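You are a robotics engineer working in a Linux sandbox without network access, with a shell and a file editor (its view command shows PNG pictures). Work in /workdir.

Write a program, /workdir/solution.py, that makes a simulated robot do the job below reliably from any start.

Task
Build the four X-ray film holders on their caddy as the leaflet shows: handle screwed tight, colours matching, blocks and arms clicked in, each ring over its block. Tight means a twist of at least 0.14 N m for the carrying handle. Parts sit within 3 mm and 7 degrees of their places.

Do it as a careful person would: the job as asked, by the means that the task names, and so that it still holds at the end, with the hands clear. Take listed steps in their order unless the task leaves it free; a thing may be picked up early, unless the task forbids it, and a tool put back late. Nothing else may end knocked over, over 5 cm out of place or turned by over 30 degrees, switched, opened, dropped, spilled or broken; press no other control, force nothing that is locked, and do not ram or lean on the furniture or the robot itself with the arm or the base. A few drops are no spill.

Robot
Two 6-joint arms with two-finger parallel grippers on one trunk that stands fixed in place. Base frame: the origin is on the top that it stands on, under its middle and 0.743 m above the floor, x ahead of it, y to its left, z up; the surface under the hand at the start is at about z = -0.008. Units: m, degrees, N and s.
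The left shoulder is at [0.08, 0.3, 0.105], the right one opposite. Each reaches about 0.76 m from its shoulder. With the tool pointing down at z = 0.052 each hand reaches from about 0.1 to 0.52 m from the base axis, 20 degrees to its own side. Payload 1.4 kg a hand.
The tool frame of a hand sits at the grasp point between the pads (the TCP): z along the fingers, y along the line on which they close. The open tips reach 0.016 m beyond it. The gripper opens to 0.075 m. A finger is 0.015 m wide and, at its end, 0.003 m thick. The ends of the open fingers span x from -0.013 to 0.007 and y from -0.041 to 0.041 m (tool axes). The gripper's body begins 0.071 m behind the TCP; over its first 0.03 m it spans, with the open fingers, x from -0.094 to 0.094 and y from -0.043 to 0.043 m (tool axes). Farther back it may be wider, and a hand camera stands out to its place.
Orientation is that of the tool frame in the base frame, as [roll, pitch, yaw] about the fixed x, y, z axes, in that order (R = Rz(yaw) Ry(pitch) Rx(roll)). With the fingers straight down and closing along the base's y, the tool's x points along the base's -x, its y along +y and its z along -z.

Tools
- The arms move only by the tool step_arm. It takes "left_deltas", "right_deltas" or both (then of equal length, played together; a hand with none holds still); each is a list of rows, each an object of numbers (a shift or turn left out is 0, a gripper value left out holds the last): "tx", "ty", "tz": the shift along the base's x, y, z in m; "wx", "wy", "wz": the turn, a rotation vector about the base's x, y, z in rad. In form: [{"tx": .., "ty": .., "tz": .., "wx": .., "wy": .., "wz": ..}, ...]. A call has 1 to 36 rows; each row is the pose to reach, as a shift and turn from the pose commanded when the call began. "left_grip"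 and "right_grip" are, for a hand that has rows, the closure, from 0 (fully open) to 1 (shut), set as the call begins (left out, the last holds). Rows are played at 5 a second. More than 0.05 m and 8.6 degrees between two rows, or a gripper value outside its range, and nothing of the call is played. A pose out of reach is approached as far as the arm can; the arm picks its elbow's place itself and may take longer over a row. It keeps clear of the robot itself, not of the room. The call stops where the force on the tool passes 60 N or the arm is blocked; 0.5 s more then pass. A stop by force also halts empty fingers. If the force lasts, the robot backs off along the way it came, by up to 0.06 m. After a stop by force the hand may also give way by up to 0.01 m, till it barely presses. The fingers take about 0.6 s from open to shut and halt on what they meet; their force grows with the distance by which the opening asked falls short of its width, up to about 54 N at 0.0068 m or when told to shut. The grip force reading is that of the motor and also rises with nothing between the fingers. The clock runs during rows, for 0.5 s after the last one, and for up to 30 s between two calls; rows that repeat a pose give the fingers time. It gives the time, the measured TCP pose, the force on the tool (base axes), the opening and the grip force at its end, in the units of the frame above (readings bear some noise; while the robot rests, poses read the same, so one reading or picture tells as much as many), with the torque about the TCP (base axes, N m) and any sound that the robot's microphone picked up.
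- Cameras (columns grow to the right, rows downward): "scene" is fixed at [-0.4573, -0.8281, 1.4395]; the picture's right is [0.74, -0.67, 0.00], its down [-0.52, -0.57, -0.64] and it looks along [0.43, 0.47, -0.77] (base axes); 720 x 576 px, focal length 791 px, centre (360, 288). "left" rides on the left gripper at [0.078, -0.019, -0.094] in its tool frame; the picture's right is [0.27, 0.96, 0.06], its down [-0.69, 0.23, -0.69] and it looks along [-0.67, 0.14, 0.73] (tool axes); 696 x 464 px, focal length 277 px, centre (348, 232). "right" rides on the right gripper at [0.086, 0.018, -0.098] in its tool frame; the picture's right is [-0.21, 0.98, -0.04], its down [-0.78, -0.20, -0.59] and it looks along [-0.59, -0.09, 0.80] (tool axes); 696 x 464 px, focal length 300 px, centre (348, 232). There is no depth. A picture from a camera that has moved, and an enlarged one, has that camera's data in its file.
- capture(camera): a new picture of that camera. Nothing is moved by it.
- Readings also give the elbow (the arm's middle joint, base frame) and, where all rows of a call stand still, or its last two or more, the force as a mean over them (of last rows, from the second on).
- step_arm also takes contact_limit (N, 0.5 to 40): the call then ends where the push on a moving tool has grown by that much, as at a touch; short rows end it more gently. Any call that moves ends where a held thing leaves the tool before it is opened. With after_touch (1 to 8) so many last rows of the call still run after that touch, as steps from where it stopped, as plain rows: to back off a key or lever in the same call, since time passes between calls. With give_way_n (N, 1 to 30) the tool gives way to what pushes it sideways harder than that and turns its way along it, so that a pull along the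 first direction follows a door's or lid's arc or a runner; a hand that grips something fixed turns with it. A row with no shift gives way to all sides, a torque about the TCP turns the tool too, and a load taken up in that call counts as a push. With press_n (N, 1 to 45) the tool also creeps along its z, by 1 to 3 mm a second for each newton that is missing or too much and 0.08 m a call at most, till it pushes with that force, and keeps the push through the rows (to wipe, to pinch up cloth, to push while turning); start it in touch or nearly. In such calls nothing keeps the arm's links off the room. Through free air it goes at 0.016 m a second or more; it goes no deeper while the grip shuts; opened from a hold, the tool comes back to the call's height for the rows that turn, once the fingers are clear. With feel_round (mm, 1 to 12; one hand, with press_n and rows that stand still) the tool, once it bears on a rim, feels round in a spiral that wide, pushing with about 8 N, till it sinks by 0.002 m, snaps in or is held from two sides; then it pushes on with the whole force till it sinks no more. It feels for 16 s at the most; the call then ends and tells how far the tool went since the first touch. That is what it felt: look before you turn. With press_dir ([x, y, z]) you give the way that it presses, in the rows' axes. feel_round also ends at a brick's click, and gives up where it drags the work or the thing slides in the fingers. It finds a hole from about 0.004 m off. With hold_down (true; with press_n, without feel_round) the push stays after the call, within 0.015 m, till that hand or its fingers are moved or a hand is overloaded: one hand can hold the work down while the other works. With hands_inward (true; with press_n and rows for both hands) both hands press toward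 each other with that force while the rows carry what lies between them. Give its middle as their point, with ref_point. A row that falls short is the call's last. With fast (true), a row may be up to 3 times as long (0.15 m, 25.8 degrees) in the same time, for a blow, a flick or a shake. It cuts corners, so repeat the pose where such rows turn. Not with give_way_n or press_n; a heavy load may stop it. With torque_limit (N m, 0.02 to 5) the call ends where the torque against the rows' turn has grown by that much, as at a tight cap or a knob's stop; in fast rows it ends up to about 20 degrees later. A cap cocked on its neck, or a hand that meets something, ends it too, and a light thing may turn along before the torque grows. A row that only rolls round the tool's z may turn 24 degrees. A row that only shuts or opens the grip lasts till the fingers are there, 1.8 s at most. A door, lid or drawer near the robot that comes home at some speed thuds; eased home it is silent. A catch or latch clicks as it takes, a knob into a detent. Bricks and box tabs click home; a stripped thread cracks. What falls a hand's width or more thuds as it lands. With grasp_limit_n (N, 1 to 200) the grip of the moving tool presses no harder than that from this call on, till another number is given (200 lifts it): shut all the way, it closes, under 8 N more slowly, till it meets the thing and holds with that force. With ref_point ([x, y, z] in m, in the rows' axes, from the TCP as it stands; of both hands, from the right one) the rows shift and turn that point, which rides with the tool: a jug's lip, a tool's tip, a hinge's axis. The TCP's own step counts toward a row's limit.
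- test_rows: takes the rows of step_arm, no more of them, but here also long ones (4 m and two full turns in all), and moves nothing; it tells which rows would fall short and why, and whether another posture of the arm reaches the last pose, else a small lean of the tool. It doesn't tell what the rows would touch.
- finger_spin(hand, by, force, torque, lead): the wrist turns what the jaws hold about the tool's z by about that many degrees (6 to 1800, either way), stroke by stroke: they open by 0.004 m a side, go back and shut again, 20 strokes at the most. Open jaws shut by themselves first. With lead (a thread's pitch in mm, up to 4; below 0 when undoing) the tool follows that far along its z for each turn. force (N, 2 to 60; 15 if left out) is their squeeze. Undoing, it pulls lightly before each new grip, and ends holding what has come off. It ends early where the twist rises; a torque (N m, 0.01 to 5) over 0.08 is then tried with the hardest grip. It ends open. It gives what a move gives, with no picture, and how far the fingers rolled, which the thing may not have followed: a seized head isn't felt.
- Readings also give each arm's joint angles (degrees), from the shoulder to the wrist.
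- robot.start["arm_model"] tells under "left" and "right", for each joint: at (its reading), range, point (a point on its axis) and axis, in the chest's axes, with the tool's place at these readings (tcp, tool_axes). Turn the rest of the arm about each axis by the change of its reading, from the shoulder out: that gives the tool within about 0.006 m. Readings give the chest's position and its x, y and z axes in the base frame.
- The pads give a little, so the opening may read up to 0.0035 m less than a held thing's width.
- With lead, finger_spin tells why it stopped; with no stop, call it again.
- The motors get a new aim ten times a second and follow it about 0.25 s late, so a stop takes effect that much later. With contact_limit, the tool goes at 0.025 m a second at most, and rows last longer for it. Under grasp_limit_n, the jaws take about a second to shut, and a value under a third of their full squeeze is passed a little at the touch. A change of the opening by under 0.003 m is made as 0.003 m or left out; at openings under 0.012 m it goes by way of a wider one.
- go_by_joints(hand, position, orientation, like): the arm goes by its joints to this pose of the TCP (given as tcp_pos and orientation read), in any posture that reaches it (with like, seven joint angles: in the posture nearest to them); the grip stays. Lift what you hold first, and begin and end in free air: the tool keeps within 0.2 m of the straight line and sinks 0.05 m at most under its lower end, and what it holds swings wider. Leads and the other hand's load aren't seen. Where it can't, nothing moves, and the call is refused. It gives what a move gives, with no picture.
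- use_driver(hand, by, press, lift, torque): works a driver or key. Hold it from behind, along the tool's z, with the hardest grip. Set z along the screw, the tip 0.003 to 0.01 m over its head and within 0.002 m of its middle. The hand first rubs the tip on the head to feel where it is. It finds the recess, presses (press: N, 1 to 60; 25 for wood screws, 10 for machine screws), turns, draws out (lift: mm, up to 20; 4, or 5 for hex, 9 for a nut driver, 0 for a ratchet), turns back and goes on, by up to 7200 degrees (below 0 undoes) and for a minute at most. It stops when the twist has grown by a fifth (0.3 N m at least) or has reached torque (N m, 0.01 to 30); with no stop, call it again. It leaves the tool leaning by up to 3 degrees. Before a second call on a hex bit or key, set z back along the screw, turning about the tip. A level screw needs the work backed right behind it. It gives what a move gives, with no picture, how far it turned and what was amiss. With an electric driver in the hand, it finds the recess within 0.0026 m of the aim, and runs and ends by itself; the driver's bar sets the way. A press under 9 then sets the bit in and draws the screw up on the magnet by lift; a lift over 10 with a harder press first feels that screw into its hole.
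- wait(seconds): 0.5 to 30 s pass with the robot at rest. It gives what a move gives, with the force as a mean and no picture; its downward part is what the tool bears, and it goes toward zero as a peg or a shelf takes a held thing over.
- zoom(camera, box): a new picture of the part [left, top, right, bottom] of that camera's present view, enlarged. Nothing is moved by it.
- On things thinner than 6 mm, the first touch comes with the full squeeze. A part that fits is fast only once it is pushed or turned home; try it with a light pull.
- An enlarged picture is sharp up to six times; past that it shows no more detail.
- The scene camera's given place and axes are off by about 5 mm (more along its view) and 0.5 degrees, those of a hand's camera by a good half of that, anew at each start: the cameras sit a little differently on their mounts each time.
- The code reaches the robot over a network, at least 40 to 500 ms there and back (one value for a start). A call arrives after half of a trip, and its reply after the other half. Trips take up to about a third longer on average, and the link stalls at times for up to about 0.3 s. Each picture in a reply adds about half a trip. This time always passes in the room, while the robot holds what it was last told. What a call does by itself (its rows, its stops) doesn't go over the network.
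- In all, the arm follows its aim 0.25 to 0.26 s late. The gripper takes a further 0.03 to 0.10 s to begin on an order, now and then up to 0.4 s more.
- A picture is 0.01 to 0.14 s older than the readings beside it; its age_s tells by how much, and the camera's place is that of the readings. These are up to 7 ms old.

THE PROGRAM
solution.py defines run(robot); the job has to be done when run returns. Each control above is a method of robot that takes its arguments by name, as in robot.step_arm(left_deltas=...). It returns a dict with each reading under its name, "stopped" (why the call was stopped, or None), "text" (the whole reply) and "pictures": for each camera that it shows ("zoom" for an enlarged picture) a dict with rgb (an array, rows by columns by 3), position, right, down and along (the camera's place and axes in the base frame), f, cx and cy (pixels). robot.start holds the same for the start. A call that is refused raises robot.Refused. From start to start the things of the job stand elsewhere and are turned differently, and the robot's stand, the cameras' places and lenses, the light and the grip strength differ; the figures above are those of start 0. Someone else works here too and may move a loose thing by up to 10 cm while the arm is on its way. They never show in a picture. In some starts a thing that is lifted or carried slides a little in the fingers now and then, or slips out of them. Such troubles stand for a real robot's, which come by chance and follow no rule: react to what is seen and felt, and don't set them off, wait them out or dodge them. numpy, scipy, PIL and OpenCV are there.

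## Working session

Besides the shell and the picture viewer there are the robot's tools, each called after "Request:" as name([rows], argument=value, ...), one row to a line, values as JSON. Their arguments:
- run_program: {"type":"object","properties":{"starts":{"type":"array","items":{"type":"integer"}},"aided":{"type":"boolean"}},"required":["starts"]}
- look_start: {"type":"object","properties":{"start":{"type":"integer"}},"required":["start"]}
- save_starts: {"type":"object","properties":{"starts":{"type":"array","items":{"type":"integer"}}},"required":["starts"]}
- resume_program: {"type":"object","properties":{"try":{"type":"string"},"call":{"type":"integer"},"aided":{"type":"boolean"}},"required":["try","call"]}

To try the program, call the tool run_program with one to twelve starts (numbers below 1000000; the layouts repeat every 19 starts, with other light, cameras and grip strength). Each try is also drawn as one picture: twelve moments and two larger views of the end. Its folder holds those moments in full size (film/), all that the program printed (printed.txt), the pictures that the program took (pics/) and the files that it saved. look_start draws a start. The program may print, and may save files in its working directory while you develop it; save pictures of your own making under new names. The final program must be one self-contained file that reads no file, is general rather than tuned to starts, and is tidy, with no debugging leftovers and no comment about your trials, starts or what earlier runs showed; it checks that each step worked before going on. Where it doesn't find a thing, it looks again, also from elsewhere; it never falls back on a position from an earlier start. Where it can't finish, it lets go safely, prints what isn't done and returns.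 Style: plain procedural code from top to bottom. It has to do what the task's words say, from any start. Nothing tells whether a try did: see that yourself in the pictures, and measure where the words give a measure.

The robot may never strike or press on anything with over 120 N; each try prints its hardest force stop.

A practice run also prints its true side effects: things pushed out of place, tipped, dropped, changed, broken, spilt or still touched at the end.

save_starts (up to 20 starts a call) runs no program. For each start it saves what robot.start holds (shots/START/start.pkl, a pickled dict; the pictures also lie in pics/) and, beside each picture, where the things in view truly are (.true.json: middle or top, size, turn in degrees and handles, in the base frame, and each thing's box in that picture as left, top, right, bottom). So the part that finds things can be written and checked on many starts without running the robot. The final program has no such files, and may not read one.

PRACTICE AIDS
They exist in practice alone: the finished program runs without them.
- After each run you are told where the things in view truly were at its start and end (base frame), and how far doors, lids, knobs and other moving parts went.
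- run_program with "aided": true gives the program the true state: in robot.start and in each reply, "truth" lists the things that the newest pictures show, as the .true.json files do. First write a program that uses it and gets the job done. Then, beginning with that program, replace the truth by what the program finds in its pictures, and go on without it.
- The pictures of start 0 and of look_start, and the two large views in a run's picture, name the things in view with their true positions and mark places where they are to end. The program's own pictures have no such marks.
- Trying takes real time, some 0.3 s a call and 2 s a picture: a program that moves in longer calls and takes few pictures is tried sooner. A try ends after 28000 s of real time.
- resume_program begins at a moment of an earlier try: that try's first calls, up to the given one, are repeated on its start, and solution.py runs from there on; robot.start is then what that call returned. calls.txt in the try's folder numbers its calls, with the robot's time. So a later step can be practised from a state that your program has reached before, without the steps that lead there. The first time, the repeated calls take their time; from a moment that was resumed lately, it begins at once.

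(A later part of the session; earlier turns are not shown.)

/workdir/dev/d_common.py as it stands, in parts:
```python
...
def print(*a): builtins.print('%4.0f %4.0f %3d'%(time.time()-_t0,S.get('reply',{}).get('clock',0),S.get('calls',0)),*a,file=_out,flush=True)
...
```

```bash
cd /workdir/dev; ./fin; cp -r src /tmp/src_037; ./chk 037; ./sb 037; for d in ../runs/037*; do grep calib $d/log.txt | awk '{printf "%s ", $7}'; echo; done
```

```text
unused globals set()
2298 lines, longest 133
037_start200 snaps 8 plans 22 setbacks 1 last: 1738 1353 659 begin red ring
037_start201 snaps 8 plans 21 setbacks 0 last: 1580 1314 641 begin red ring
037_start202 snaps 8 plans 22 setbacks 2 last: 1586 1443 609 begin red ring
037_start203 snaps 8 plans 21 setbacks 1 last: 1367 1117 585 begin red ring
037_start204 snaps 8 plans 22 setbacks 3 last: 1542 1244 650 begin red ring
037_start214 snaps 8 plans 23 setbacks 5 last: 1552 1253 602 begin red ring
037_start24 snaps 8 plans 22 setbacks 3 last: 1514 1265 624 begin red ring
037_start47 snaps 8 plans 30 setbacks 5 last: 1593 1317 677 begin red ring
037_start49 snaps 8 plans 21 setbacks 1 last: 1533 1284 635 begin red ring
037_start51 snaps 8 plans 24 setbacks 4 last: 1689 1442 663 begin red ring
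037_start53 snaps 8 plans 24 setbacks 3 last: 1610 1300 646 begin red ring
037_start54 snaps 8 plans 22 setbacks 2 last: 1523 1265 678 begin red ring
# 037_start200 1787 1395 682 
 tight 1335 0.44 @137
 The handle is screwed tight. @141
 !! {'stopped': 'stopped in row 7 (right hand): arm was blocked; commanded pose is now @221
 !! {'stopped in row 7 (right hand)': 'arm was blocked; commanded pose is now measured @221
 S:blue block lies otherwise than it did @300
# 037_start201 1628 1361 666 
 tight 1380 0.56 @186
 The handle is screwed tight. @190
# 037_start202 1655 1494 633 
 tight 1162 0.65 @142
 The handle is screwed tight. @146
 S:blue block lies otherwise than it did @248
 S:yellow arm lies otherwise than it did @268
# 037_start203 1408 1158 610 
 tight 1320 0.44 @168
 The handle is screwed tight. @172
 S:blue block lies otherwise than it did @288
# 037_start204 1774 1449 773 
 missing ['red ring'] @115
 tight 1237 0.63 @170
 The handle is screwed tight. @174
 S:blue block is not in fingers as it should be @281
 S:red ring is not where it was @685
 S:red ring was not found @722
 !! {'heard': 'thud'} @732
# 037_start214 1610 1306 629 
 tight 1328 0.46 @154
 The handle is screwed tight. @158
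 S:green block is not where it was @161
 S:left arm did not get where it was sent @246,253,260
 S:there is no room for hand at red ring @605
# 037_start24 1575 1320 651 
 tight 1328 0.59 @148
 The handle is screwed tight. @152
 S:left arm did not get where it was sent @229
 S:blue block lies otherwise than it did @247
 S:left arm can't reach that far @478
# 037_start47 1643 1357 699 
 S:handle lies otherwise than it did @75
 tight 1230 0.74 @145
 The handle is screwed tight. @149
 S:red block lies otherwise than it did @176,178
 S:there is no room for hand at blue arm @359,394
# 037_start49 1580 1331 659 
 tight 1380 0.45 @158
 The handle is screwed tight. @162
 !! {'stopped': 'stopped in row 7 (right hand): arm was blocked; commanded pose is now @184
 !! {'stopped in row 7 (right hand)': 'arm was blocked; commanded pose is now measured @184
 S:blue block lies otherwise than it did @279
# 037_start51 1737 1486 686 
 tight 1425 0.48 @200
 The handle is screwed tight. @204
 S:blue block lies otherwise than it did @310
 !! {'stopped': 'stopped in row 8 (right hand): held thing left tool; commanded pose is @341
 !! {'stopped in row 8 (right hand)': 'held thing left tool; commanded pose is now meas @341
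 S:right arm did not get where it was sent @342
 S:green arm lies otherwise than it did @460
 !! {'stopped': 'stopped in row 8 (right hand): held thing left tool; commanded pose is @468
 !! {'stopped in row 8 (right hand)': 'held thing left tool; commanded pose is now meas @468
 S:right arm did not get where it was sent @469
# 037_start53 1670 1353 676 
 tight 1140 0.46 @147
 The handle is screwed tight. @151
 S:red block is not where it was @177
 S:blue block lies otherwise than it did @259
 S:blue arm lies otherwise than it did @351
# 037_start54 1581 1312 704 
 tight 1065 0.51 @187
 The handle is screwed tight. @191
 S:blue block lies otherwise than it did @293
 !! {'stopped': 'stopped in row 8 (right hand): held thing left tool; commanded pose is @325
 !! {'stopped in row 8 (right hand)': 'held thing left tool; commanded pose is now meas @325
 S:right arm did not get where it was sent @326
1.2936780026554044 1.2936784526323246 1.2936778974367626 1.2579314267106045 1.4128202560210532 1.4527965068428528 1.4597361716745119 1.45013008568008 1.4436371729236508 1.4193425872944319 
2.3036173261151562 2.7280525234798016 2.755618511474443 2.763369557395787 2.7440730960268898 2.7507235639377745 2.7663972999166835 2.798431421253405 2.799129477708998 2.7942368870473273 
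1.6158445575370015 1.7235060089255672 1.6809138298867183 1.6942625733181946 1.6903656437095267 1.695877835850903 1.792252371073146 1.8194848859498822 1.813647091296435 1.8113302800139988 
1.324792440438863 1.459710179732246 1.4604434651093043 1.4386776806383401 1.4624543877224276 1.4669477240296216 1.4064617040619005 1.4800748263087684 1.4882318687008165 1.504024832466152 
0.8128642870723849 0.858142730470424 0.8862124778732416 0.954920156671351 1.0265107422370705 1.0159030599274543 1.5033027731240696 1.6696199632308668 1.6731696580394861 1.6582146770182344 
1.5032256409216123 1.5046778267703338 1.405397824843913 2.0932914645275904 2.544106412768302 2.509933844744472 2.516035501589533 2.3716491213224296 2.3619182220094572 2.363610228756829 
1.5918034784411654 1.482528028526688 1.5847832295478457 2.0123989191847467 2.549488834099362 2.507010713329948 2.4301253462415926 2.605809690211986 2.5963314220591878 4.913351811028504 
1.1732808587739565 1.4262976621818417 1.5156181862805205 1.520256201566046 1.510336423407245 1.507960036841871 1.4399418887024458 1.4709845226815867 1.4700596076822339 1.4681699075134202 
1.2470411644142778 1.5642989770424605 1.5429850135341747 2.278376098820718 2.615121211325441 2.7560309499434754 2.7530290253134395 2.7558498306794768 2.9151671939803423 2.912187395117178 
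0.6920735668223982 0.8027468283829445 0.8212959703846089 1.2815525950796078 1.542279339559347 1.433816472062925 1.7250542106021725 2.234946448923063 2.234200305336879 2.2362594698952987 
1.19725597397595 1.6421098908392253 1.6999318991504082 1.6790036005184554 1.6956139273630584 1.7027673004531716 1.7038059604727023 2.1184982420030964 2.1329772527538475 2.284641251666943 
1.7398878080881368 2.5609823308655413 2.7726831915969004 2.7662197266661437 2.759288145328754 2.7555949352518523 2.7593372826745552 2.75972464855508 2.7630266208734184 2.7703782593688087 
```

```bash
cd /workdir/dev && cat lg; grep -l "arm was blocked" ../runs/03[0-2]*/log.txt; ./lg 037_start200 208 226 | cut -c1-230; echo; ./lg 037_start49 174 188 | cut -c1-230
```

```text
#!/bin/sh
# lg RUN [from to] : compact log ; with range: full detail
f=/workdir/runs/$1/log.txt
if [ -n "$2" ]; then grep -v "{'stops so" $f | cut -c6-200 | tr -s ' ' | awk -v a=$2 -v b=$3 '$2>=a && $2<=b' | sed -E 's/^ *[0-9]+ //' ; else cut -c6-170 $f | grep -v -E ' (line|work|hand|down|seen|fit|cal|push|shut|miss|low|stand|put|stroke|twist|in) [\[0-9]' | grep -v -E "heard': 'snap|stops so" | tr -s ' '; fi
../runs/030_start22/log.txt
../runs/031_start41/log.txt
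208 shut [ 0.62 -0.15 -0.01 0.23 -0.16 -0. ] open 18.1 19.0
212 hand [ 0.01 0.2 0.25 -0.34 -0.26 -0.59] 0.90 6
212 work [-0.61 -0.26 -0.36 -0.03 -0.03 -0.04] 0.97
213 line [-0.36 -0.74 2.53] [-0.5 0.69 0.57 -0.85 0.79 0.55] [ 1.07 -1.38 -2.34 3.73 -1.68 -1.73]
214 line [ 0.53 0.44 -0.33] [-0.38 0.41 0.61 -0.52 0.49 0.27] [ 1.07 -1.38 -2.34 3.73 -1.68 -1.73]
216 work [ 0.37 -0.16 -0.3 -0. -0.05 0.1 ] 0.93
216 miss [0.06 0.53 8.19] [ 0.2 0.19 -0.23]
217 in [ 0.04 0.7 1.34 0.67 0.41 -0.14] [0.2, 0.0, 4.8]
218 push 12 [-0.85 -1.59 -2.98 -0.52 0.28 0.01] [1.0, 1.1, 12.6]
219 push 22 [-5.07 -3.48 -7.83 -1.2 1.04 0.21] [1.6, -0.4, 21.4]
220 push 30 [ -6.74 -4.45 -14.28 -1.85 1.7 0.37] [1.2, 0.5, 26.8]
221 !! {'stopped': 'stopped in row 7 (right hand): the arm was blocked; the commanded pose is now the measured one'}
221 !! {'stopped in row 7 (right hand)': 'the arm was blocked; the commanded pose is now the measured one'}
222 sync right

174 hand [ 0.22 -0.37 0.41 -0.32 -0.32 -0.32] 0.90 6
174 work [ 1.03 2.18 -1.13 -0.1 0.16 0.23] 0.97
175 line [-0.45 -0.92 -0.02] [-0.32 0.46 0.33 -0.39 0.49 0.21] [ 1.09 -1.77 -2.63 4.41 -1.7 -1.71]
176 line [ 0.05 -0.5 1.28] [-0.28 0.48 0.7 -0.94 0.52 0.18] [ 1.09 -1.77 -2.63 4.41 -1.7 -1.71]
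178 work [ 0.06 -0.39 -1.13 -0.11 0.14 -0.09] 0.93
178 miss [ 0.07 -0.19 9.77] [-0.08 0.18 -0.04]
179 in [-0.43 1.23 0.97 0.38 0.38 -0.02] [-0.1, -1.5, 5.4]
180 push 12 [-0.43 -2.35 -2.48 -0.52 0.09 -0.07] [-0.4, 0.2, 11.8]
181 push 22 [-3.38 -5.22 -7.8 -1.28 0.83 -0.08] [-0.1, 1.2, 21.0]
182 push 30 [ -5.05 -5.65 -11.42 -1.76 1.25 0.01] [-0.2, 0.0, 26.8]
183 push 37 [ -5.43 -6.59 -12.88 -1.96 1.28 0.06] [-0.2, 0.2, 35.5]
184 !! {'stopped': 'stopped in row 7 (right hand): the arm was blocked; the commanded pose is now the measured one'}
184 !! {'heard': 'snap'}
184 !! {'stopped in row 7 (right hand)': 'the arm was blocked; the commanded pose is now the measured one'}
185 sync right
```

```bash
cd /workdir/dev && ./lg 037_start204 676 745 | grep -v "line\|push" | cut -c1-190 | head -70; echo; ./lg 037_start214 236 268 | cut -c1-220 | head -50
```

```text
678 hand [-0.03 -0.02 0.04 -0.04 0. -0.17] 0.95 6
678 work [ 0.34 -0.01 0.03 -0.09 -0.01 0.03] 0.89
678 miss [-0.69 -0.1 45.12] [0.21 0.39 0.14]
679 in [-0.75 -0.11 27.34 0.27 0.5 0.13] [2.2, -1.5, 2.5]
681 low [-0.58 -0.27 -0.04 0.25 0.19 0.09] [2.1, -0.1, 2.7]
685 fit ['red ring'] 0.06 0.00 [258.05 159.16 95.57] up [0.09 0.02 1. ]
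685 fit ['red ring'] 0.15 0.11 [318.73 41.13 24.36] up [-0.53 -0.84 0.09]
685 SETBACK the red ring is not where it was
687 fit ['red ring'] 0.14 0.10 [335.73 123.6 23.73] up [-0.49 0.86 0.12]
722 SETBACK the red ring was not found
725 fit ['red ring'] 0.08 0.08 [252.92 166.47 94.28] up [-0.13 0.01 0.99]
732 !! {'heard': 'thud'}
741 fit ['red ring'] 0.46 0.34 [ 92.08 -26.27 68.79] up [ 0.87 -0.5 0. ]
744 fit ['red ring'] 0.90 0.86 [39.28 33.63 0.89] up [ 0. 0. -1.]

236 !! {'heard': 'snap'}
236 push 30 [-2.18 -2.48 -6.51 -0.59 0.56 -0.08] [0.6, 0.2, 27.6]
240 The yellow block has clicked in.
240 begin blue block
240 plan left w13 lean -26>+42 tbl(38,-4,t25) [0.3 3.1|0.3 0.0]
243 fit ['blue block'] 0.96 0.00 [172.46 469.63 9.69] up [ 0.29 -0.95 -0.1 ]
243 seen [-0.81 1.67 -1.73 0.44 1.52 -0.41] open 22.4 21.9
244 line [-1.07 -2.15 10.96] [ 0.01 1.76 0.98 -2.51 0.36 -0.12] [ 1.05 -1.99 -1.59 3.59 -1.73 1.66]
246 sync left
246 SETBACK the left arm did not get where it was sent
247 plan left w13 lean -20>+50 tbl(26,-12,t25) [1.4 3.1|0.5 0.0]
250 fit ['blue block'] 0.97 0.00 [173.06 468.82 9.46] up [ 0.3 -0.95 -0.1 ]
250 seen [ 0.57 -0.84 -0.04 -0.62 -0.2 -0.12] open 22.4 21.9
251 line [-2.89 -1.9 10.92] [-0.34 0.96 1.62 -3.34 0.28 -0.1 ] [ 1.05 -1.89 -1.87 3.76 -1.72 1.65]
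253 sync left
253 SETBACK the left arm did not get where it was sent
254 plan left w13 lean -27>+32 tbl(21,-9,t36) [2.6 3.3|0.7 0.0]
257 fit ['blue block'] 0.97 0.00 [171.54 469.13 9.29] up [ 0.29 -0.95 -0.1 ]
257 seen [-1.47 0.36 -0.48 0.87 0.37 0.21] open 22.4 21.9
258 line [-2.05 -2.33 11.85] [-0.03 0.99 1.56 -3.48 0.29 -0.25] [ 1.05 -2.01 -1.58 3.59 -1.73 1.66]
260 sync left
260 SETBACK the left arm did not get where it was sent
263 fit ['blue block'] 0.93 0.32 [172.02 468.96 9.62] up [ 0.27 -0.96 -0.1 ]
265 fit ['blue block'] 0.78 0.14 [171.65 470.14 11.3 ] up [ 0.28 -0.96 -0.09]
265 sweep left [219.57 468.08 7.59] [-85. 0. 0.] [-0.27 -0.25 -0.93]
267 line [-0.2 -0.61 0.27] [-0.38 0.77 0.14 -0.16 0.51 -0.43] [ 1.04 -1.75 -2.25 4. -1.72 1.64]
```

```bash
cd /workdir/dev && grep -n "red ring" ../runs/037_start204/log.txt | cut -c1-170 | head -40; ./lg 037_start204 650 686 | cut -c1-200; cat show
```

```text
30: 143   91  55   fit ['red ring'] 0.89 0.79 [206.67 356.13   2.66] up [-0. -0.  1.]
34: 157  100  63   fit ['red ring'] 0.97 0.85 [206.43 356.29   2.71] up [0. 0. 1.]
36: 166  108  69   fit ['red ring'] 0.96 0.89 [206.63 357.08   3.09] up [ 0.01 -0.    1.  ]
37: 172  115  74   fit ['red ring'] 0.20 0.15 [258.95 374.06   8.64] up [-1.   -0.03  0.03]
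40: 199  149  95   fit ['red ring'] 0.14 0.12 [276.77 385.53   8.02] up [-0.99  0.09 -0.07]
41: 202  152  98   fit ['red ring'] 0.82 0.80 [207.07 351.43   8.21] up [-0.  0. -1.]
50: 236  189 115 missing ['red ring']
474:1542 1244 650   begin red ring
475:1551 1254 656   fit ['red ring'] 0.45 0.23 [207.29 355.56   6.74] up [-0.05 -0.04  1.  ]
476:1555 1258 659   fit ['red ring'] 0.00 0.00 [215.06 329.49  53.91] up [ 0.54 -0.56 -0.63]
477:1558 1261 662   fit ['red ring'] 0.95 0.76 [205.9  356.18   1.17] up [0. 0. 1.]
479:1561 1265 664   fit ['red ring'] 0.96 0.00 [205.1  355.98   2.74] up [-0.  0.  1.]
495:1604 1297 685   fit ['red ring'] 0.06 0.00 [258.05 159.16  95.57] up [0.09 0.02 1.  ]
496:1605 1297 685   fit ['red ring'] 0.15 0.11 [318.73  41.13  24.36] up [-0.53 -0.84  0.09]
497:1605 1297 685 SETBACK the red ring is not where it was
498:1609 1300 687   fit ['red ring'] 0.14 0.10 [335.73 123.6   23.73] up [-0.49  0.86  0.12]
499:1681 1361 722 SETBACK the red ring was not found
500:1690 1369 725   fit ['red ring'] 0.08 0.08 [252.92 166.47  94.28] up [-0.13  0.01  0.99]
502:1712 1391 741   fit ['red ring'] 0.46 0.34 [ 92.08 -26.27  68.79] up [ 0.87 -0.5   0.  ]
503:1716 1394 744   fit ['red ring'] 0.90 0.86 [39.28 33.63  0.89] up [ 0.  0. -1.]
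504:1723 1405 747   fit ['red ring'] 0.97 0.94 [112.43  34.95  -5.32] up [-0.01 -0.    1.  ]
505:1726 1408 749   fit ['red ring'] 0.97 0.00 [112.88  35.78  -4.15] up [0.   0.01 1.  ]
507:1728 1411 751   fit ['red ring'] 0.97 0.00 [112.64  35.25  -5.12] up [-0. -0.  1.]
524:1774 1449 773   fit ['red ring'] 1.00 0.00 [254.17 159.1   95.33] up [ 0.05 -0.    1.  ]
526:1774 1449 773 The red ring rests on its collar.
650 fit ['green ring'] 0.96 0.00 [249.48 -36.42 94.26] up [ 0.04 -0. 1. ]
650 seat [ 0.37 -0.24 0.22 -2.52 0.12 0.87]
650 The green ring rests on its collar.
650 begin red ring
656 fit ['red ring'] 0.45 0.23 [207.29 355.56 6.74] up [-0.05 -0.04 1. ]
659 fit ['red ring'] 0.00 0.00 [215.06 329.49 53.91] up [ 0.54 -0.56 -0.63]
662 fit ['red ring'] 0.95 0.76 [205.9 356.18 1.17] up [0. 0. 1.]
662 plan left w14 lean +15>+15 SEAT [0.7 0.9|0.4 0.1]
664 fit ['red ring'] 0.96 0.00 [205.1 355.98 2.74] up [-0. 0. 1.]
664 seen [-0.86 -0.17 1.57 -0.09 -0.19 -0.1 ] open 22.7 22.2
665 line [-0.89 -0.13 -0.27] [-0.75 0.36 0.51 -0.56 0.76 -0.73] [ 1.06 -1.16 -3.6 4.76 -1.7 1.65]
666 down [-0.49 -0.05 6.04 -0.2 -0.05 -0.1 ]
667 down [-0.27 -0.26 1.17 -0.24 -0. -0.18]
668 down [-0.38 -0.27 1.06 -0.22 -0.04 -0.18]
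669 down [-0.38 -0.28 0.97 -0.22 -0.03 -0.17]
670 shut [-0.19 1.03 0.98 0.24 -0.14 0.06] open 12.0 13.2
675 hand [-1.59 -0.11 0.85 0.05 -0.29 0.08] 0.95 6
675 work [-0.7 -0.14 -0.16 -0.05 0. 0.01] 0.89
676 line [-0.45 -0.07 -1.76] [-0.4 -0.41 0.5 -0.53 0.56 -0.32] [ 1.14 0.66 -4.69 4.03 -1.71 1.74]
678 hand [-0.03 -0.02 0.04 -0.04 0. -0.17] 0.95 6
678 work [ 0.34 -0.01 0.03 -0.09 -0.01 0.03] 0.89
678 miss [-0.69 -0.1 45.12] [0.21 0.39 0.14]
679 in [-0.75 -0.11 27.34 0.27 0.5 0.13] [2.2, -1.5, 2.5]
681 low [-0.58 -0.27 -0.04 0.25 0.19 0.09] [2.1, -0.1, 2.7]
685 fit ['red ring'] 0.06 0.00 [258.05 159.16 95.57] up [0.09 0.02 1. ]
685 fit ['red ring'] 0.15 0.11 [318.73 41.13 24.36] up [-0.53 -0.84 0.09]
685 SETBACK the red ring is not where it was
#!/bin/sh
# show cols scale RUN calls...
c=$1;s=$2;shift;shift; python3 /workdir/dev/mont.py /tmp/m.png $c $s $(/workdir/dev/pic "$@")
```

View /workdir/runs/037_start204/film.png

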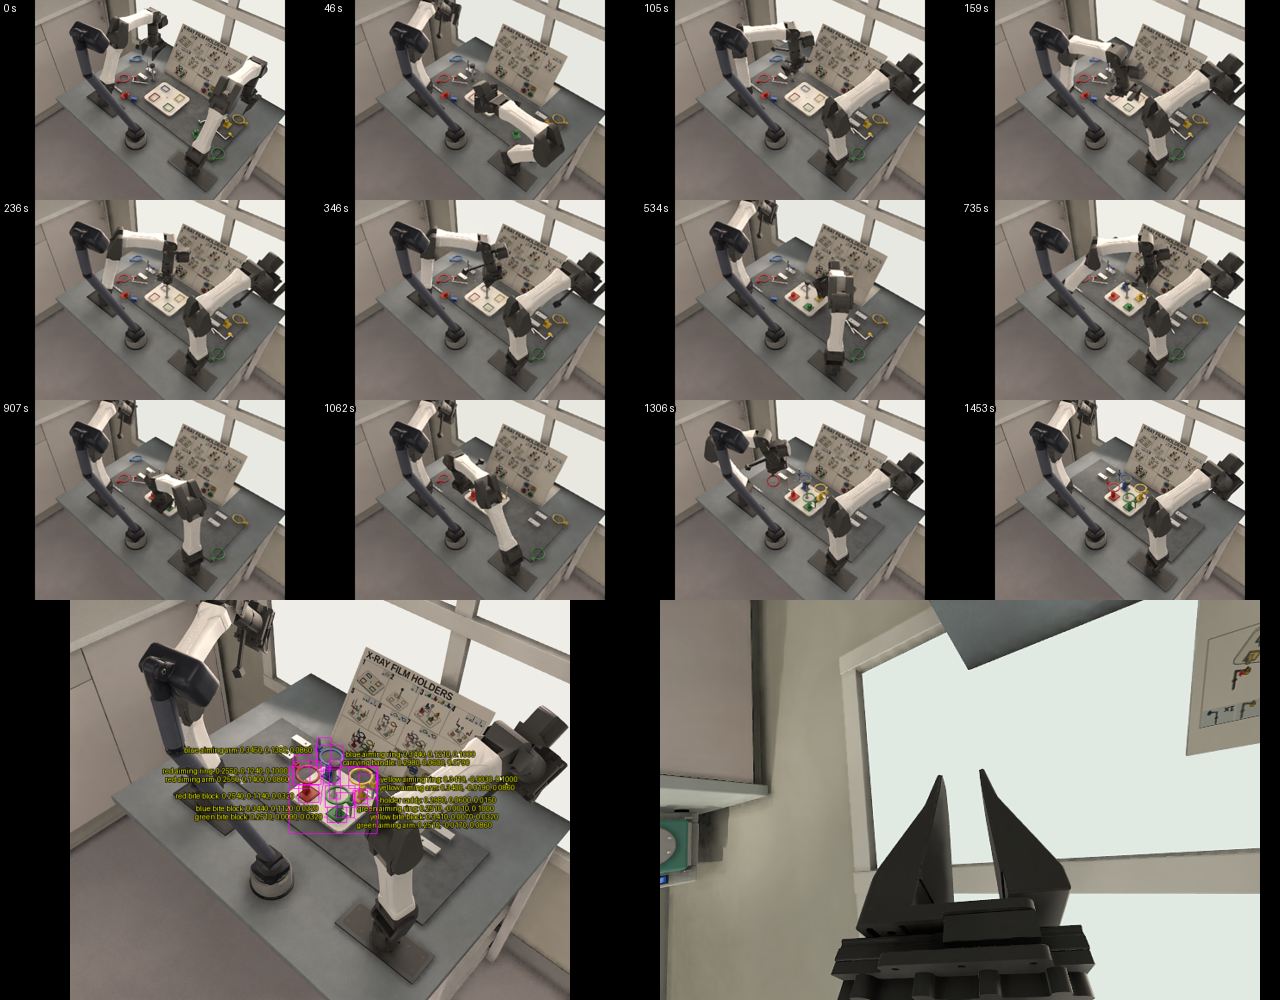

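```bash
cd /workdir/dev && ./show 3 0.62 037_start204 674 677 684 685 686 700
```

```text
Traceback (most recent call last):
  File "/workdir/dev/pic", line 10, in <module>
    print(o if os.path.exists(o) and not c.endswith('r') else m[n])
                                                              ~^^^
KeyError: 684
```

View /tmp/m.png

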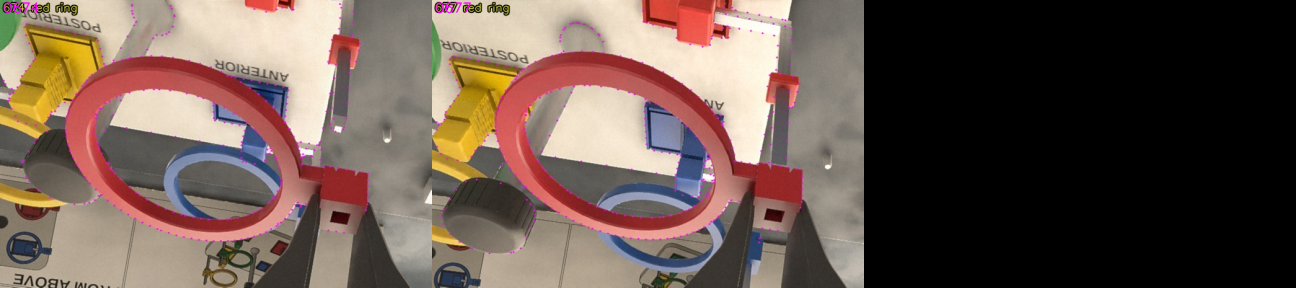

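```bash
cd /workdir/dev && cat src/88_check.py src/90_steps.py
```

```text
# ---------------------------------------------------------------- close looks

def lose(part):
    part.update(T=None, last=part["T"])


def look_again(hand, part, usually_shown=0.55):
    """The pose of a loose part, from a close look at where it was."""
    lose(part)
    was, body = part["last"], part["body"]
    close = photograph(hand, place(was, body["points"]), 14 * MM)
    views = [(close, screens_for(hand))]
    T, score, _ = best_fit(views, body, [was], 6 * MM, usually_shown=usually_shown)
    if score < 0.85:
        T, score, _ = best_fit(views, body, [T, *poses_to_try(close, part, was)], 7 * MM, usually_shown=usually_shown)
    if score < 0.55:
        raise Setback("the %s is not where it was" % part["name"])
    part["T"] = settled(part, T)
    return T


def mounted_parts():
    return [t for t in S["things"].values() if t.get("mounted")]


def work_body():
    """The caddy with all that is mounted on it, as one body."""
    names = [part["name"] for part in mounted_parts()]
    if S.get("work", {}).get("names") != names:
        solids = [(tone, place(seat_on_caddy(part["kind"], part["colour"]), points))
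                  for part in mounted_parts() if part["kind"] != "ring" for tone, points in part["solids"]]
        S["work"] = dict(shape(caddy_solids() + solids, S["scale"]), names=names)
    return S["work"]


def find_work(hand, pictures):
    """Corrects the place of the caddy, and of all on it, to what the hand's camera sees from here."""
    caddy, body = S["things"]["caddy"], work_body()
    screens = screens_for(hand, ["caddy"] + body["names"])
    views = [(picture, screens) for picture in pictures]
    height = S["things"]["board"]["T"][2, 3] + CADDY_THICK * S["scale"] * MM
    level = pose([*caddy["T"][:2, 3], height]) @ turn(Z, np.arctan2(caddy["T"][1, 0], caddy["T"][0, 0]))
    T, share, _ = fit(views, body, level, 3 * MM, [2 * MM, 2 * MM, 0.5 * MM, 0.1 * DEG, 0.1 * DEG, DEG])
    print("   work", offset(T, level) * U6, "%.2f" % share)
    caddy["lost"] = share < 0.6
    if caddy["lost"]:
        raise Setback("the caddy is not where it was")
    caddy["T"] = T
    for part in mounted_parts():
        part["T"] = seat_of(part)


def search_work():
    """Looks for the caddy from well above."""
    caddy, body, views = S["things"]["caddy"], work_body(), []
    own = ["caddy"] + body["names"]
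    keep_above(0.16)
    try:
        for hand in sorted(HANDS, key=lambda h: -effort(S[h]["q"], resting_posture(h))) * 2:
            if go_and_see(hand, caddy["T"][None, :3, 3], (0.28, 0.38), (45, 90), views, own):
                wide = photograph(hand)
                views.append((wide, screens_for(hand, own)))
                tries = [caddy["T"]] + [search_caddy(wide, caddy["T"], 0.11, swing * DEG) for swing in (30, 180)]
                T, share, _ = max((fit(views[-1:], body, T, 8 * MM, [0.03] * 3 + [0.2] * 3) for T in tries), key=lambda f: f[1])
                if share > 0.65:
                    caddy["T"] = T
                    return find_work(hand, [photograph(hand, place(T, body["points"]), 5 * MM)])
    finally:
        keep_above(None)
    raise Setback("the caddy was not found")


def find_stand(hand, pictures, name):
    stand = S["things"][name]
    screens = screens_for(hand, [name])
    views, doubt = [(picture, screens) for picture in pictures], [2.5 * MM, 2.5 * MM, 1.5 * MM, 0.1 * DEG, 0.1 * DEG, 0.3 * DEG]
    T, share, _ = max((fit(views, stand["body"], stand["T"], reach * MM, doubt) for reach in (3, 5, 8)), key=lambda f: f[1])
    print("   stand", offset(T, stand["T"]) * U6, "%.2f" % share)
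    return (T if share > 0.5 else stand["T"]) @ stand["quarter"]


def centred(in_hand):
    """A held ring turned about its axis, which its outline hardly tells, until its collar lies midway between the fingers."""
    if abs(in_hand[1, 1]) < 0.9 or norm(in_hand[:3, 3]) > 25 * MM:
        return in_hand
    radius = (POST_OUT + CRANK) * S["scale"] * MM
    aside = in_hand[1, 3] - np.clip(in_hand[1, 3], -0.4 * MM, 0.4 * MM)
    return in_hand @ pose(-radius * X) @ turn(Z, -aside / radius / in_hand[1, 1]) @ pose(radius * X)


def find_in_hand(hand, part, picture):
    """Corrects how a part lies in the fingers, between which it may have slid and turned. Tells whether it was seen."""
    T, body = held_pose(hand), part["body"]
    views = [(picture, screens_for(hand, [part["name"]]))]
    sunk = inv(tool_pose(hand)) @ raised(T, -np.arange(0, 18, 3.5) * MM)
    starts = tool_pose(hand) @ sunk
    for swing in (6 * DEG, 20 * DEG, 0):
        T = best_fit(views, body, starts, 5 * MM, [4 * MM] * 3 + [5 * DEG] * 3, 0.5)[0]
        share = likeness(views, body, T, 0.25)
        if share > 0.88:
            break
        slides = DICE.normal(size=(80, 6)) * [3 * MM, 0, 3 * MM, 0, swing, 0]
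        starts = [T, *(tool_pose(hand) @ nudged(pose(), slides) @ sunk[DICE.integers(4, size=80)])]
    print("   hand", offset(inv(tool_pose(hand)) @ T, part["in_hand"]) * U6, "%.2f" % share, round(swing / DEG))
    if share > 0.5:
        in_hand = inv(tool_pose(hand)) @ T
        part["in_hand"] = centred(in_hand) if part["kind"] == "ring" else in_hand
    return share > 0.5


def take_aim(hand, part, stand, part_too=True):
    """The pose that a held part has to reach, from pictures that show both it and its seat or stand."""
    seat = S["things"][stand]["T"] if stand else seat_of(part)
    points = np.r_[place(tool_pose(hand) @ part["in_hand"], part["body"]["points"]), [seat[:3, 3]]]
    pictures = [photograph(hand, points, 14 * MM), photograph(hand)]
    if part_too and not find_in_hand(hand, part, pictures[0]):
        raise Setback("the %s is not seen in the fingers" % part["name"])
    if stand:
        seat = find_stand(hand, pictures, stand)
        overlay(pictures[0], [(part["body"], tool_pose(hand) @ part["in_hand"]), (S["things"][stand]["body"], seat @ inv(S["things"][stand]["quarter"]))], screens_for(hand, list(S["things"])), part["name"])
        return seat
    find_work(hand, pictures)
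    overlay(pictures[0], [(part["body"], tool_pose(hand) @ part["in_hand"]), (work_body(), S["things"]["caddy"]["T"])], screens_for(hand, list(S["things"])), part["name"])
    return seat_of(part)


# ---------------------------------------------------------------- handling the parts

def held_pose(hand):
    return tool_pose(hand) @ S[hand]["held"]["in_hand"]


def check_grip(hand):
    part = S[hand]["held"]
    if not -4.5 * MM < S[hand]["opening"] - part["width"] < 2.5 * MM:
        raise Setback("the %s is not in the fingers as it should be" % part["name"])


def check_room(hand, T, opening, part):
    if clearance(hand, reach(hand, T)[None], tool_balls(hand, opening), in_the_way(hand, [part["name"]]))[0] < -1.5 * MM:
        raise Setback("there is no room for the hand at the %s" % part["name"])


def take_hold(hand, part, grasp, width):
    take_turn(hand)
    planned = part["T"] @ grasp
    backs, ups = np.array([(25, 20), (15, 24), (30, 10), (0, 24), (20, 45), (10, 65)]).T * MM
    q, room = postures(hand, pose(np.outer(ups, way_out(planned))) @ planned @ pose(np.outer(backs, -Z)))
    gaps = clearance(hand, np.nan_to_num(q), tool_balls(hand, width + 2 * SPARE), in_the_way(hand))
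    travel(hand, q[np.argmax(np.minimum(gaps, TRAVEL_GAP) + (room > DEG))], width + 2 * SPARE)
    seen = look_again(hand, part)
    T = seen @ grasp
    print("   seen", offset(T, planned) * U6, 'open %.1f %.1f' % (S[hand]["opening"] * 1000, (width + 2 * SPARE) * 1000))
    if norm(offset(part["T"] @ grasp, planned) * [1, 1, 1, 0.05, 0.05, 0.05]) > 9 * MM:
        part["failures"] = []
        raise Setback("the %s lies otherwise than it did" % part["name"])
    check_room(hand, part["T"] @ grasp, width + 2 * SPARE, part)
    out = way_out(T)
    line_up(hand, pose(14 * MM * out) @ T, 8 * MM * Z, 1.2 * MM)
    for share in (0.6, 1, 1, 1):
        left = (tool_pose(hand) - T)[:3, 3] @ out
        if left < -3 * MM or left > 0.7 * MM and (left > 4 * MM or S["reply"][hand + "_wrist_force"][2] < 6):
            shift(hand, -share * left * out)
            print("   down", offset(tool_pose(hand), T) * U6)
    set_jaws(hand, 0, grasp_limit_n=200)
    print("   shut", offset(tool_pose(hand), T) * U6, 'open %.1f %.1f' % (S[hand]["opening"] * 1000, width * 1000))
    slide = offset(inv(tool_pose(hand)) @ T, pose()) * [1, 0, 1, 0, 1, 0]
    part.update(T=None, width=width, in_hand=nudged(pose(), slide) @ inv(grasp))
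    S[hand]["held"] = part
    check_grip(hand)


def carry_over(hand, T, height):
    """Carries the held part to a height above a pose."""
    travel(hand, reach(hand, raised(T, height) @ inv(S[hand]["held"]["in_hand"])))
    check_grip(hand)


def let_go(hand, rise):
    """Opens the fingers a little and lifts them clear."""
    part = S[hand]["held"]
    play(hand, [S[hand]["q"]] * 2)
    part["T"], S[hand]["held"] = held_pose(hand), None
    set_jaws(hand, part["width"] + 2 * SPARE)
    back_off(hand, moving_balls(hand), rise)


def put_down(hand, part, release, rest):
    carry_over(hand, release, HOVER)
    find_in_hand(hand, part, photograph(hand, place(held_pose(hand), part["body"]["points"]), 14 * MM))
    line_up(hand, raised(release, 6 * MM) @ inv(part["in_hand"]), 8 * MM * Z, 3 * MM)
    shift(hand, (release[2, 3] - held_pose(hand)[2, 3]) * Z)
    print("   put", offset(held_pose(hand), release) * U6)
    let_go(hand, HOVER)
    part["T"] = rest


def sweep(part):
    """Pushes a part along the floor with the shut fingers."""
    hand, T, way = plan_sweep(part)
    print("  sweep", hand, T[:3, 3] * 1000, way * 1000, T[:3, 2])
    take_turn(hand)
    travel(hand, reach(hand, raised(T, 1.5 * HOVER)), SHUT)
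    line_up(hand, raised(T, 14 * MM), 8 * MM * Z, 2 * MM)
    part.update(T=None, last=pose(0.7 * way) @ part["T"])
    for vector in ((T - tool_pose(hand))[2, 3] * Z, way, -0.1 * way):
        shift(hand, vector, 4 * MM)
    back_off(hand, moving_balls(hand), 2 * HOVER)


def height_over(hand, seat):
    nose = nose_of(S[hand]["held"])
    return place(held_pose(hand), nose)[2] - place(seat, nose)[2]


def insert(hand, part, stand=""):
    """Lowers a held part into its seat or into a stand. Returns the pose at which it is home."""
    entry, nose, bias = entry_of(part), nose_of(part), np.zeros(6)
    seat = S["things"][stand]["T"] @ S["things"][stand]["quarter"] if stand else seat_of(part)
    for aside in np.array([(0, 0, 0), (0, 0, 0), (1.5, 0, 0), (-1.5, 0, 0), (0, 1.5, 0), (0, -1.5, 0)]) * MM:
        carry_over(hand, seat, entry + HOVER)
        seat = take_aim(hand, part, stand)
        check_room(hand, seat @ inv(part["in_hand"]), part["width"] + 2 * SPARE, part)
        for _ in range(3):
            over = pose(aside + (entry + 4 * MM) * Z) @ seat
            line_up(hand, over @ inv(part["in_hand"]), place(part["in_hand"], nose), 0.6 * MM, bias)
            # This low, the handle's foot mirrors the caddy and a block merges with its pocket.
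            seat = take_aim(hand, part, stand, part["kind"] in ("arm", "ring"))
            miss = place(held_pose(hand), nose) - place(seat, nose) - aside
            print("   miss", miss * 1000, offset(held_pose(hand), seat)[3:] / DEG)
            if norm(miss[:2]) < 0.9 * MM:
                break
        shift(hand, -(miss[2] - entry + min(entry, 12 * MM) + 3 * MM) * Z, 2 * MM)
        print("   in", offset(held_pose(hand), seat) * U6, S["reply"][hand + "_wrist_force"])
        if height_over(hand, seat) < entry - min(0.42 * entry, 7 * MM):
            return seat
        shift(hand, (entry + HOVER - place(forward(hand, commanded(hand)) @ part["in_hand"] - seat, nose)[2]) * Z, 5 * MM)
    raise Setback("the %s did not go in" % part["name"])


def lower_home(hand, seat):
    """Slides a part that has entered its seat on down, with a light push at the end."""
    if S[hand]["held"]["kind"] == "ring":
        # In a light grip the ring can tilt to suit its rod.
        set_jaws(hand, 0, grasp_limit_n=16)
    for _ in range(3):
        if height_over(hand, seat) > 1.5 * MM and S["reply"][hand + "_wrist_force"][2] < 12:
            shift(hand, -(height_over(hand, seat) + 2 * MM) * Z)
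            print("   low", offset(held_pose(hand), seat) * U6, S["reply"][hand + "_wrist_force"])
    if height_over(hand, seat) > 7 * MM:
        raise Setback("the %s did not go all the way in" % S[hand]["held"]["name"])


def press_with_tips(part):
    """Presses a block or an arm home with the shut fingers."""
    hand, pressing, edge = plan_press(part)
    take_turn(hand)
    travel(hand, reach(hand, raised(part["T"] @ pressing, HOVER)), SHUT)
    find_work(hand, [photograph(hand)])
    line_up(hand, raised(seat_of(part) @ pressing, 8 * MM), edge, 1.2 * MM)
    shift(hand, -12 * MM * Z, 2 * MM)
    print("   tips", offset(tool_pose(hand), seat_of(part) @ pressing) * U6, S["reply"][hand + "_wrist_force"])
    press_home(hand, edge)
    back_off(hand, moving_balls(hand), HOVER)
```

```bash
cd /workdir/dev; sed -n 678,690p ../runs/037_start204/calls.txt | cut -c1-260; cat pic; ls ../runs/037_start204/ ../runs/037_start204/pics | tail -40 | tr '\n' ' '; python3 - <<'EOF'
import pickle,numpy as np
np.set_printoptions(precision=3,suppress=True,linewidth=200)
rec=pickle.load(open('/workdir/runs/037_start204/rec.pkl','rb'))
for r in rec:
    if 679<=r[0]<=686: print(r)
EOF
cat d_common.py | head -70
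```

```text
678 1284.6 s capture
679 1287.8 s step_arm
680 1288.8 s step_arm
681 1291.6 s step_arm
682 1292.6 s step_arm
683 1293.8 s step_arm
684 1297.0 s step_arm
685 1297.0 s zoom
686 1300.0 s step_arm
687 1300.1 s zoom
688 1303.1 s step_arm
689 1303.2 s capture
690 1306.0 s step_arm
#!/usr/bin/env python3
# pic RUN call... -> file names of the pictures taken at those calls (overlay if there is one, raw with suffix r)
import sys,os,glob
d='/workdir/runs/'+sys.argv[1]
calls=[int(l.split()[0]) for l in open(d+'/calls.txt') if l.split() and l.split()[0].isdigit() and l.split()[-1] in('capture','zoom')]
fs=sorted([f for f in glob.glob(d+'/pics/*.png') if not os.path.basename(f).startswith('000_')],key=lambda f:int(os.path.basename(f).split('_')[0]))
m=dict(zip(calls[-len(fs):],fs))
for c in sys.argv[2:]:
    n=int(c.rstrip('r'));o=d+'/ov/%04d.jpg'%n
    print(o if os.path.exists(o) and not c.endswith('r') else m[n])
779_right.json 779_right.png 782_zoom.json 782_zoom.png 784_left.json 784_left.png 786_left.json 786_left.png 789_left.json 789_left.png 791_left.json 791_left.png 794_right.json 794_right.png 796_right.json 796_right.png 798_right.json 798_right.png 799_zoom.json 799_zoom.png 801_right.json 801_right.png 802_zoom.json 802_zoom.png 805_zoom.json 805_zoom.png 807_zoom.json 807_zoom.png 809_zoom.json 809_zoom.png 819_zoom.json 819_zoom.png 820_left.json 820_left.png 823_zoom.json 823_zoom.png 824_left.json 824_left.png 831_zoom.json 831_zoom.png (679, 'left', array([-0.655, -0.189,  0.32 ,  1.19 ,  0.172, -0.629]), array([-0.65 , -0.181,  0.313,  1.198,  0.162, -0.623]), array([ 2.2 , -1.5 ,  2.5 ,  0.01,  0.07, -0.08]), 0.012, None, 50.0)
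(680, 'left', array([-0.655, -0.189,  0.32 ,  1.19 ,  0.172, -0.629]), array([-0.651, -0.181,  0.314,  1.198,  0.164, -0.623]), array([ 2.9 , -1.1 ,  1.6 ,  0.02,  0.04, -0.09]), 0.012, 1.0, 16.0)
(681, 'left', array([-0.656, -0.195,  0.441,  1.076,  0.172, -0.63 ]), array([-0.654, -0.19 ,  0.429,  1.087,  0.166, -0.626]), array([ 2.1 , -0.1 ,  2.7 , -0.02,  0.11,  0.  ]), 0.012, None, 15.9)
(682, 'left', array([-0.651, -0.19 ,  0.429,  1.087,  0.165, -0.625]), array([-0.652, -0.19 ,  0.429,  1.087,  0.163, -0.624]), array([ 0.9 ,  0.4 ,  0.2 , -0.04,  0.02,  0.  ]), 0.012, None, 16.0)
(683, 'left', array([-0.651, -0.19 ,  0.429,  1.087,  0.165, -0.625]), array([-0.648, -0.191,  0.429,  1.097,  0.176, -0.619]), array([0.9 , 0.  , 0.5 , 0.08, 0.  , 0.03]), 0.022, 0.7040800917102574, 0.0)
(684, 'left', array([-0.649, -0.149,  0.105,  1.379,  0.176, -0.621]), array([-0.646, -0.159,  0.121,  1.371,  0.178, -0.616]), array([-0.8 ,  2.1 , -1.4 , -0.05, -0.07, -0.03]), 0.022, None, 0.0)
(686, 'left', array([-0.701, -0.16 ,  0.186,  1.344,  0.283, -0.853]), array([-0.695, -0.159,  0.18 ,  1.35 ,  0.27 , -0.843]), array([ 1.7 , -0.5 ,  1.  ,  0.01,  0.11, -0.07]), 0.022, None, 0.0)
# ---- dev only
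import pickle,time,builtins,sys,os,traceback
_out=open('log.txt','w');_t0=time.time();U6=np.repeat([1000,57.3],3);np.set_printoptions(precision=2,suppress=True,linewidth=220)
def print(*a): builtins.print('%4.0f %4.0f %3d'%(time.time()-_t0,S.get('reply',{}).get('clock',0),S.get('calls',0)),*a,file=_out,flush=True)
_prep=prepared
def prepared(shot,cam):
    p=_prep(shot,cam);p['rgb']=shot['rgb'];p['n']=S.get('calls',0);return p
def overlay(pic,items,screens,tag):
    im=pic['rgb'][:,:,::-1].copy()
    for k,(body,T) in enumerate(items):
        i,o,c=outline(pic,body,T,screens+[(b,t,0.0) for j,(b,t) in enumerate(items) if j!=k],700)
        for u in project(pic,place(T,body['at'][i]))[0]: cv2.circle(im,(int(u[0]*8),int(u[1]*8)),7,(255,0,255),-1,cv2.LINE_AA,3)
    t='%d %s'%(pic['n'],tag);cv2.putText(im,t,(4,18),0,0.6,(0,0,0),3,cv2.LINE_AA);cv2.putText(im,t,(4,18),0,0.6,(0,255,255),1,cv2.LINE_AA)
    os.makedirs('ov',exist_ok=True);cv2.imwrite('ov/%04d.jpg'%pic['n'],im)
class Counted:
    def __init__(s,r): s.r=r;s.start=r.start;s.Refused=r.Refused
    def __getattr__(s,n):
        def f(**k):
            S['calls']=S.get('calls',0)+1;r=getattr(s.r,n)(**k)
            if n=='step_arm':
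                h='left' if 'left_deltas' in k else 'right';row=k[h+'_deltas'][-1]
                cmd=inverse(h,S[h]['base']@inv(S[h]['nominal base'])@nudged(pose_as_read(h,S[h]['command']),list(row.values())))
                _rec.append((S['calls'],h,cmd,read_joints(h,r),np.r_[r[h+'_wrist_force'],r[h+'_torque']],r[h+'_opening'],k.get(h+'_grip'),r[h+'_grasp_force']));pickle.dump(_rec,open('rec.pkl','wb'))
                extra={a:b for a,b in r.items() if not a.startswith(('left','right','chest','clock','text','pictures','truth','stops so')) and b}
                for a,b in extra.items(): print('   !!',str({a:b})[:110])
                if 'out of reach' in r['text']: print('   !!',r['text'].split('the arm can:')[1][:110])
                open('texts.txt','a').write('== %d\n%s\n'%(S['calls'],r['text']))
            if n=='go_by_joints': print('   sync',k['hand'])
            if n in('capture','zoom'):
                if r.get('heard'): print('   !! heard in picture call',r['heard'])
                h=k['camera'];S.setdefault('cams',{})[S['calls']]=(h,S[h]['q'],lens(h)['camera'],S[h]['opening']);_cams[S['calls']]=S['cams'][S['calls']]+(S[h]['held'] and (S[h]['held']['name'],S[h]['held']['in_hand']),{n:t['T'] for n,t in S['things'].items()});pickle.dump(_cams,open('cams.pkl','wb'))
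            return r
        return f
def checkpoint(tag):
    pickle.dump({k:v for k,v in S.items() if k!='robot'},open('S_%04d_%s.pkl'%(S['calls'],tag.replace(' ','_')),'wb'))
_bf=best_fit
def best_fit(views,body,starts,*a,**k):
    r=_bf(views,body,starts,*a,**k);n=[t['name'] for t in S['things'].values() if t['body'] is body]
    if len(a)<3: print('  fit',n,'%.2f %.2f'%r[1:],r[0][:3,3]*1000,'up',r[0][2,:3]);overlay(views[0][0],[(body,r[0])],views[0][1],'%s %.2f %.2f'%(n,r[1],r[2]))
    return r
_cal=calibrate
def calibrate(*a):
    r=_cal(*a);print('  cal',len(a[0]),r[0][:3,3]*1000,'%.4f %.1f'%r[1:]);return r
def compare(st):
    import json
    tr={t['name']:t for c in ('scene','left','right') for t in json.load(open(f'/workdir/shots/{st}/pics/000_{c}.true.json'))['things']}
    c=tr['holder caddy'];s=tr['film holder work board']['size'][0]/.8;G=pose(c['centre'][:2]+[c['foot_top_z'][0]+.015*s])@turn(Z,(c['yaw']+90)*DEG)@inv(S['things']['caddy']['T'])
    print('scale',s,S['scale'])
    for n,t in tr.items():
        k=n.replace('aiming ','').replace('bite ','').replace('carrying ','');p=S['things'].get(k)
        if p and 'kind' in p: print(k,None if p['T'] is None else ((place(G@p['T'],p['body']['middle'])-t['centre'])*1000,round(np.arccos(p['T'][2,2])/DEG),t['tilt']))
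_rec=[];_cams={}
def resume(robot,f):
    import glob
    S.update(pickle.load(open(glob.glob('/workdir/runs/'+f)[0],'rb')));S['robot']=Counted(robot);S.setdefault('clicked',False)
    keep={n:dict(t) for n,t in S['things'].items()};make_parts()
    for n,t in S['things'].items():
        for k in ('mounted','in_hand','width','last','fast'):
            if k in keep[n]: t[k]=keep[n][k]
    for h in HANDS:
        if S[h]['held']: S[h]['held']=S['things'][S[h]['held']['name']]
def gdesc(p,G,w,stop):
    to=seat_of(p) if stop is None else stop['release'];L=lambda T:-np.arcsin((T@G)[2,0])/DEG
    return 'w%.0f lean %+.0f>%+.0f %s [%.1f %.1f|%.1f %.1f]'%(w/S['scale']*1000,L(p['T']),L(to),'SEAT' if stop is None else stop['stand'] or 'tbl(%d,%d,t%d)'%(*to[:2,3]*100,norm(offset(to,stop['rest'])[3:])/DEG+.5),*S['dev'][:4])
```

```bash
cd /workdir/dev && ./show 3 0.65 037_start204 685r 687r 689r
```

```text
(no output)
```

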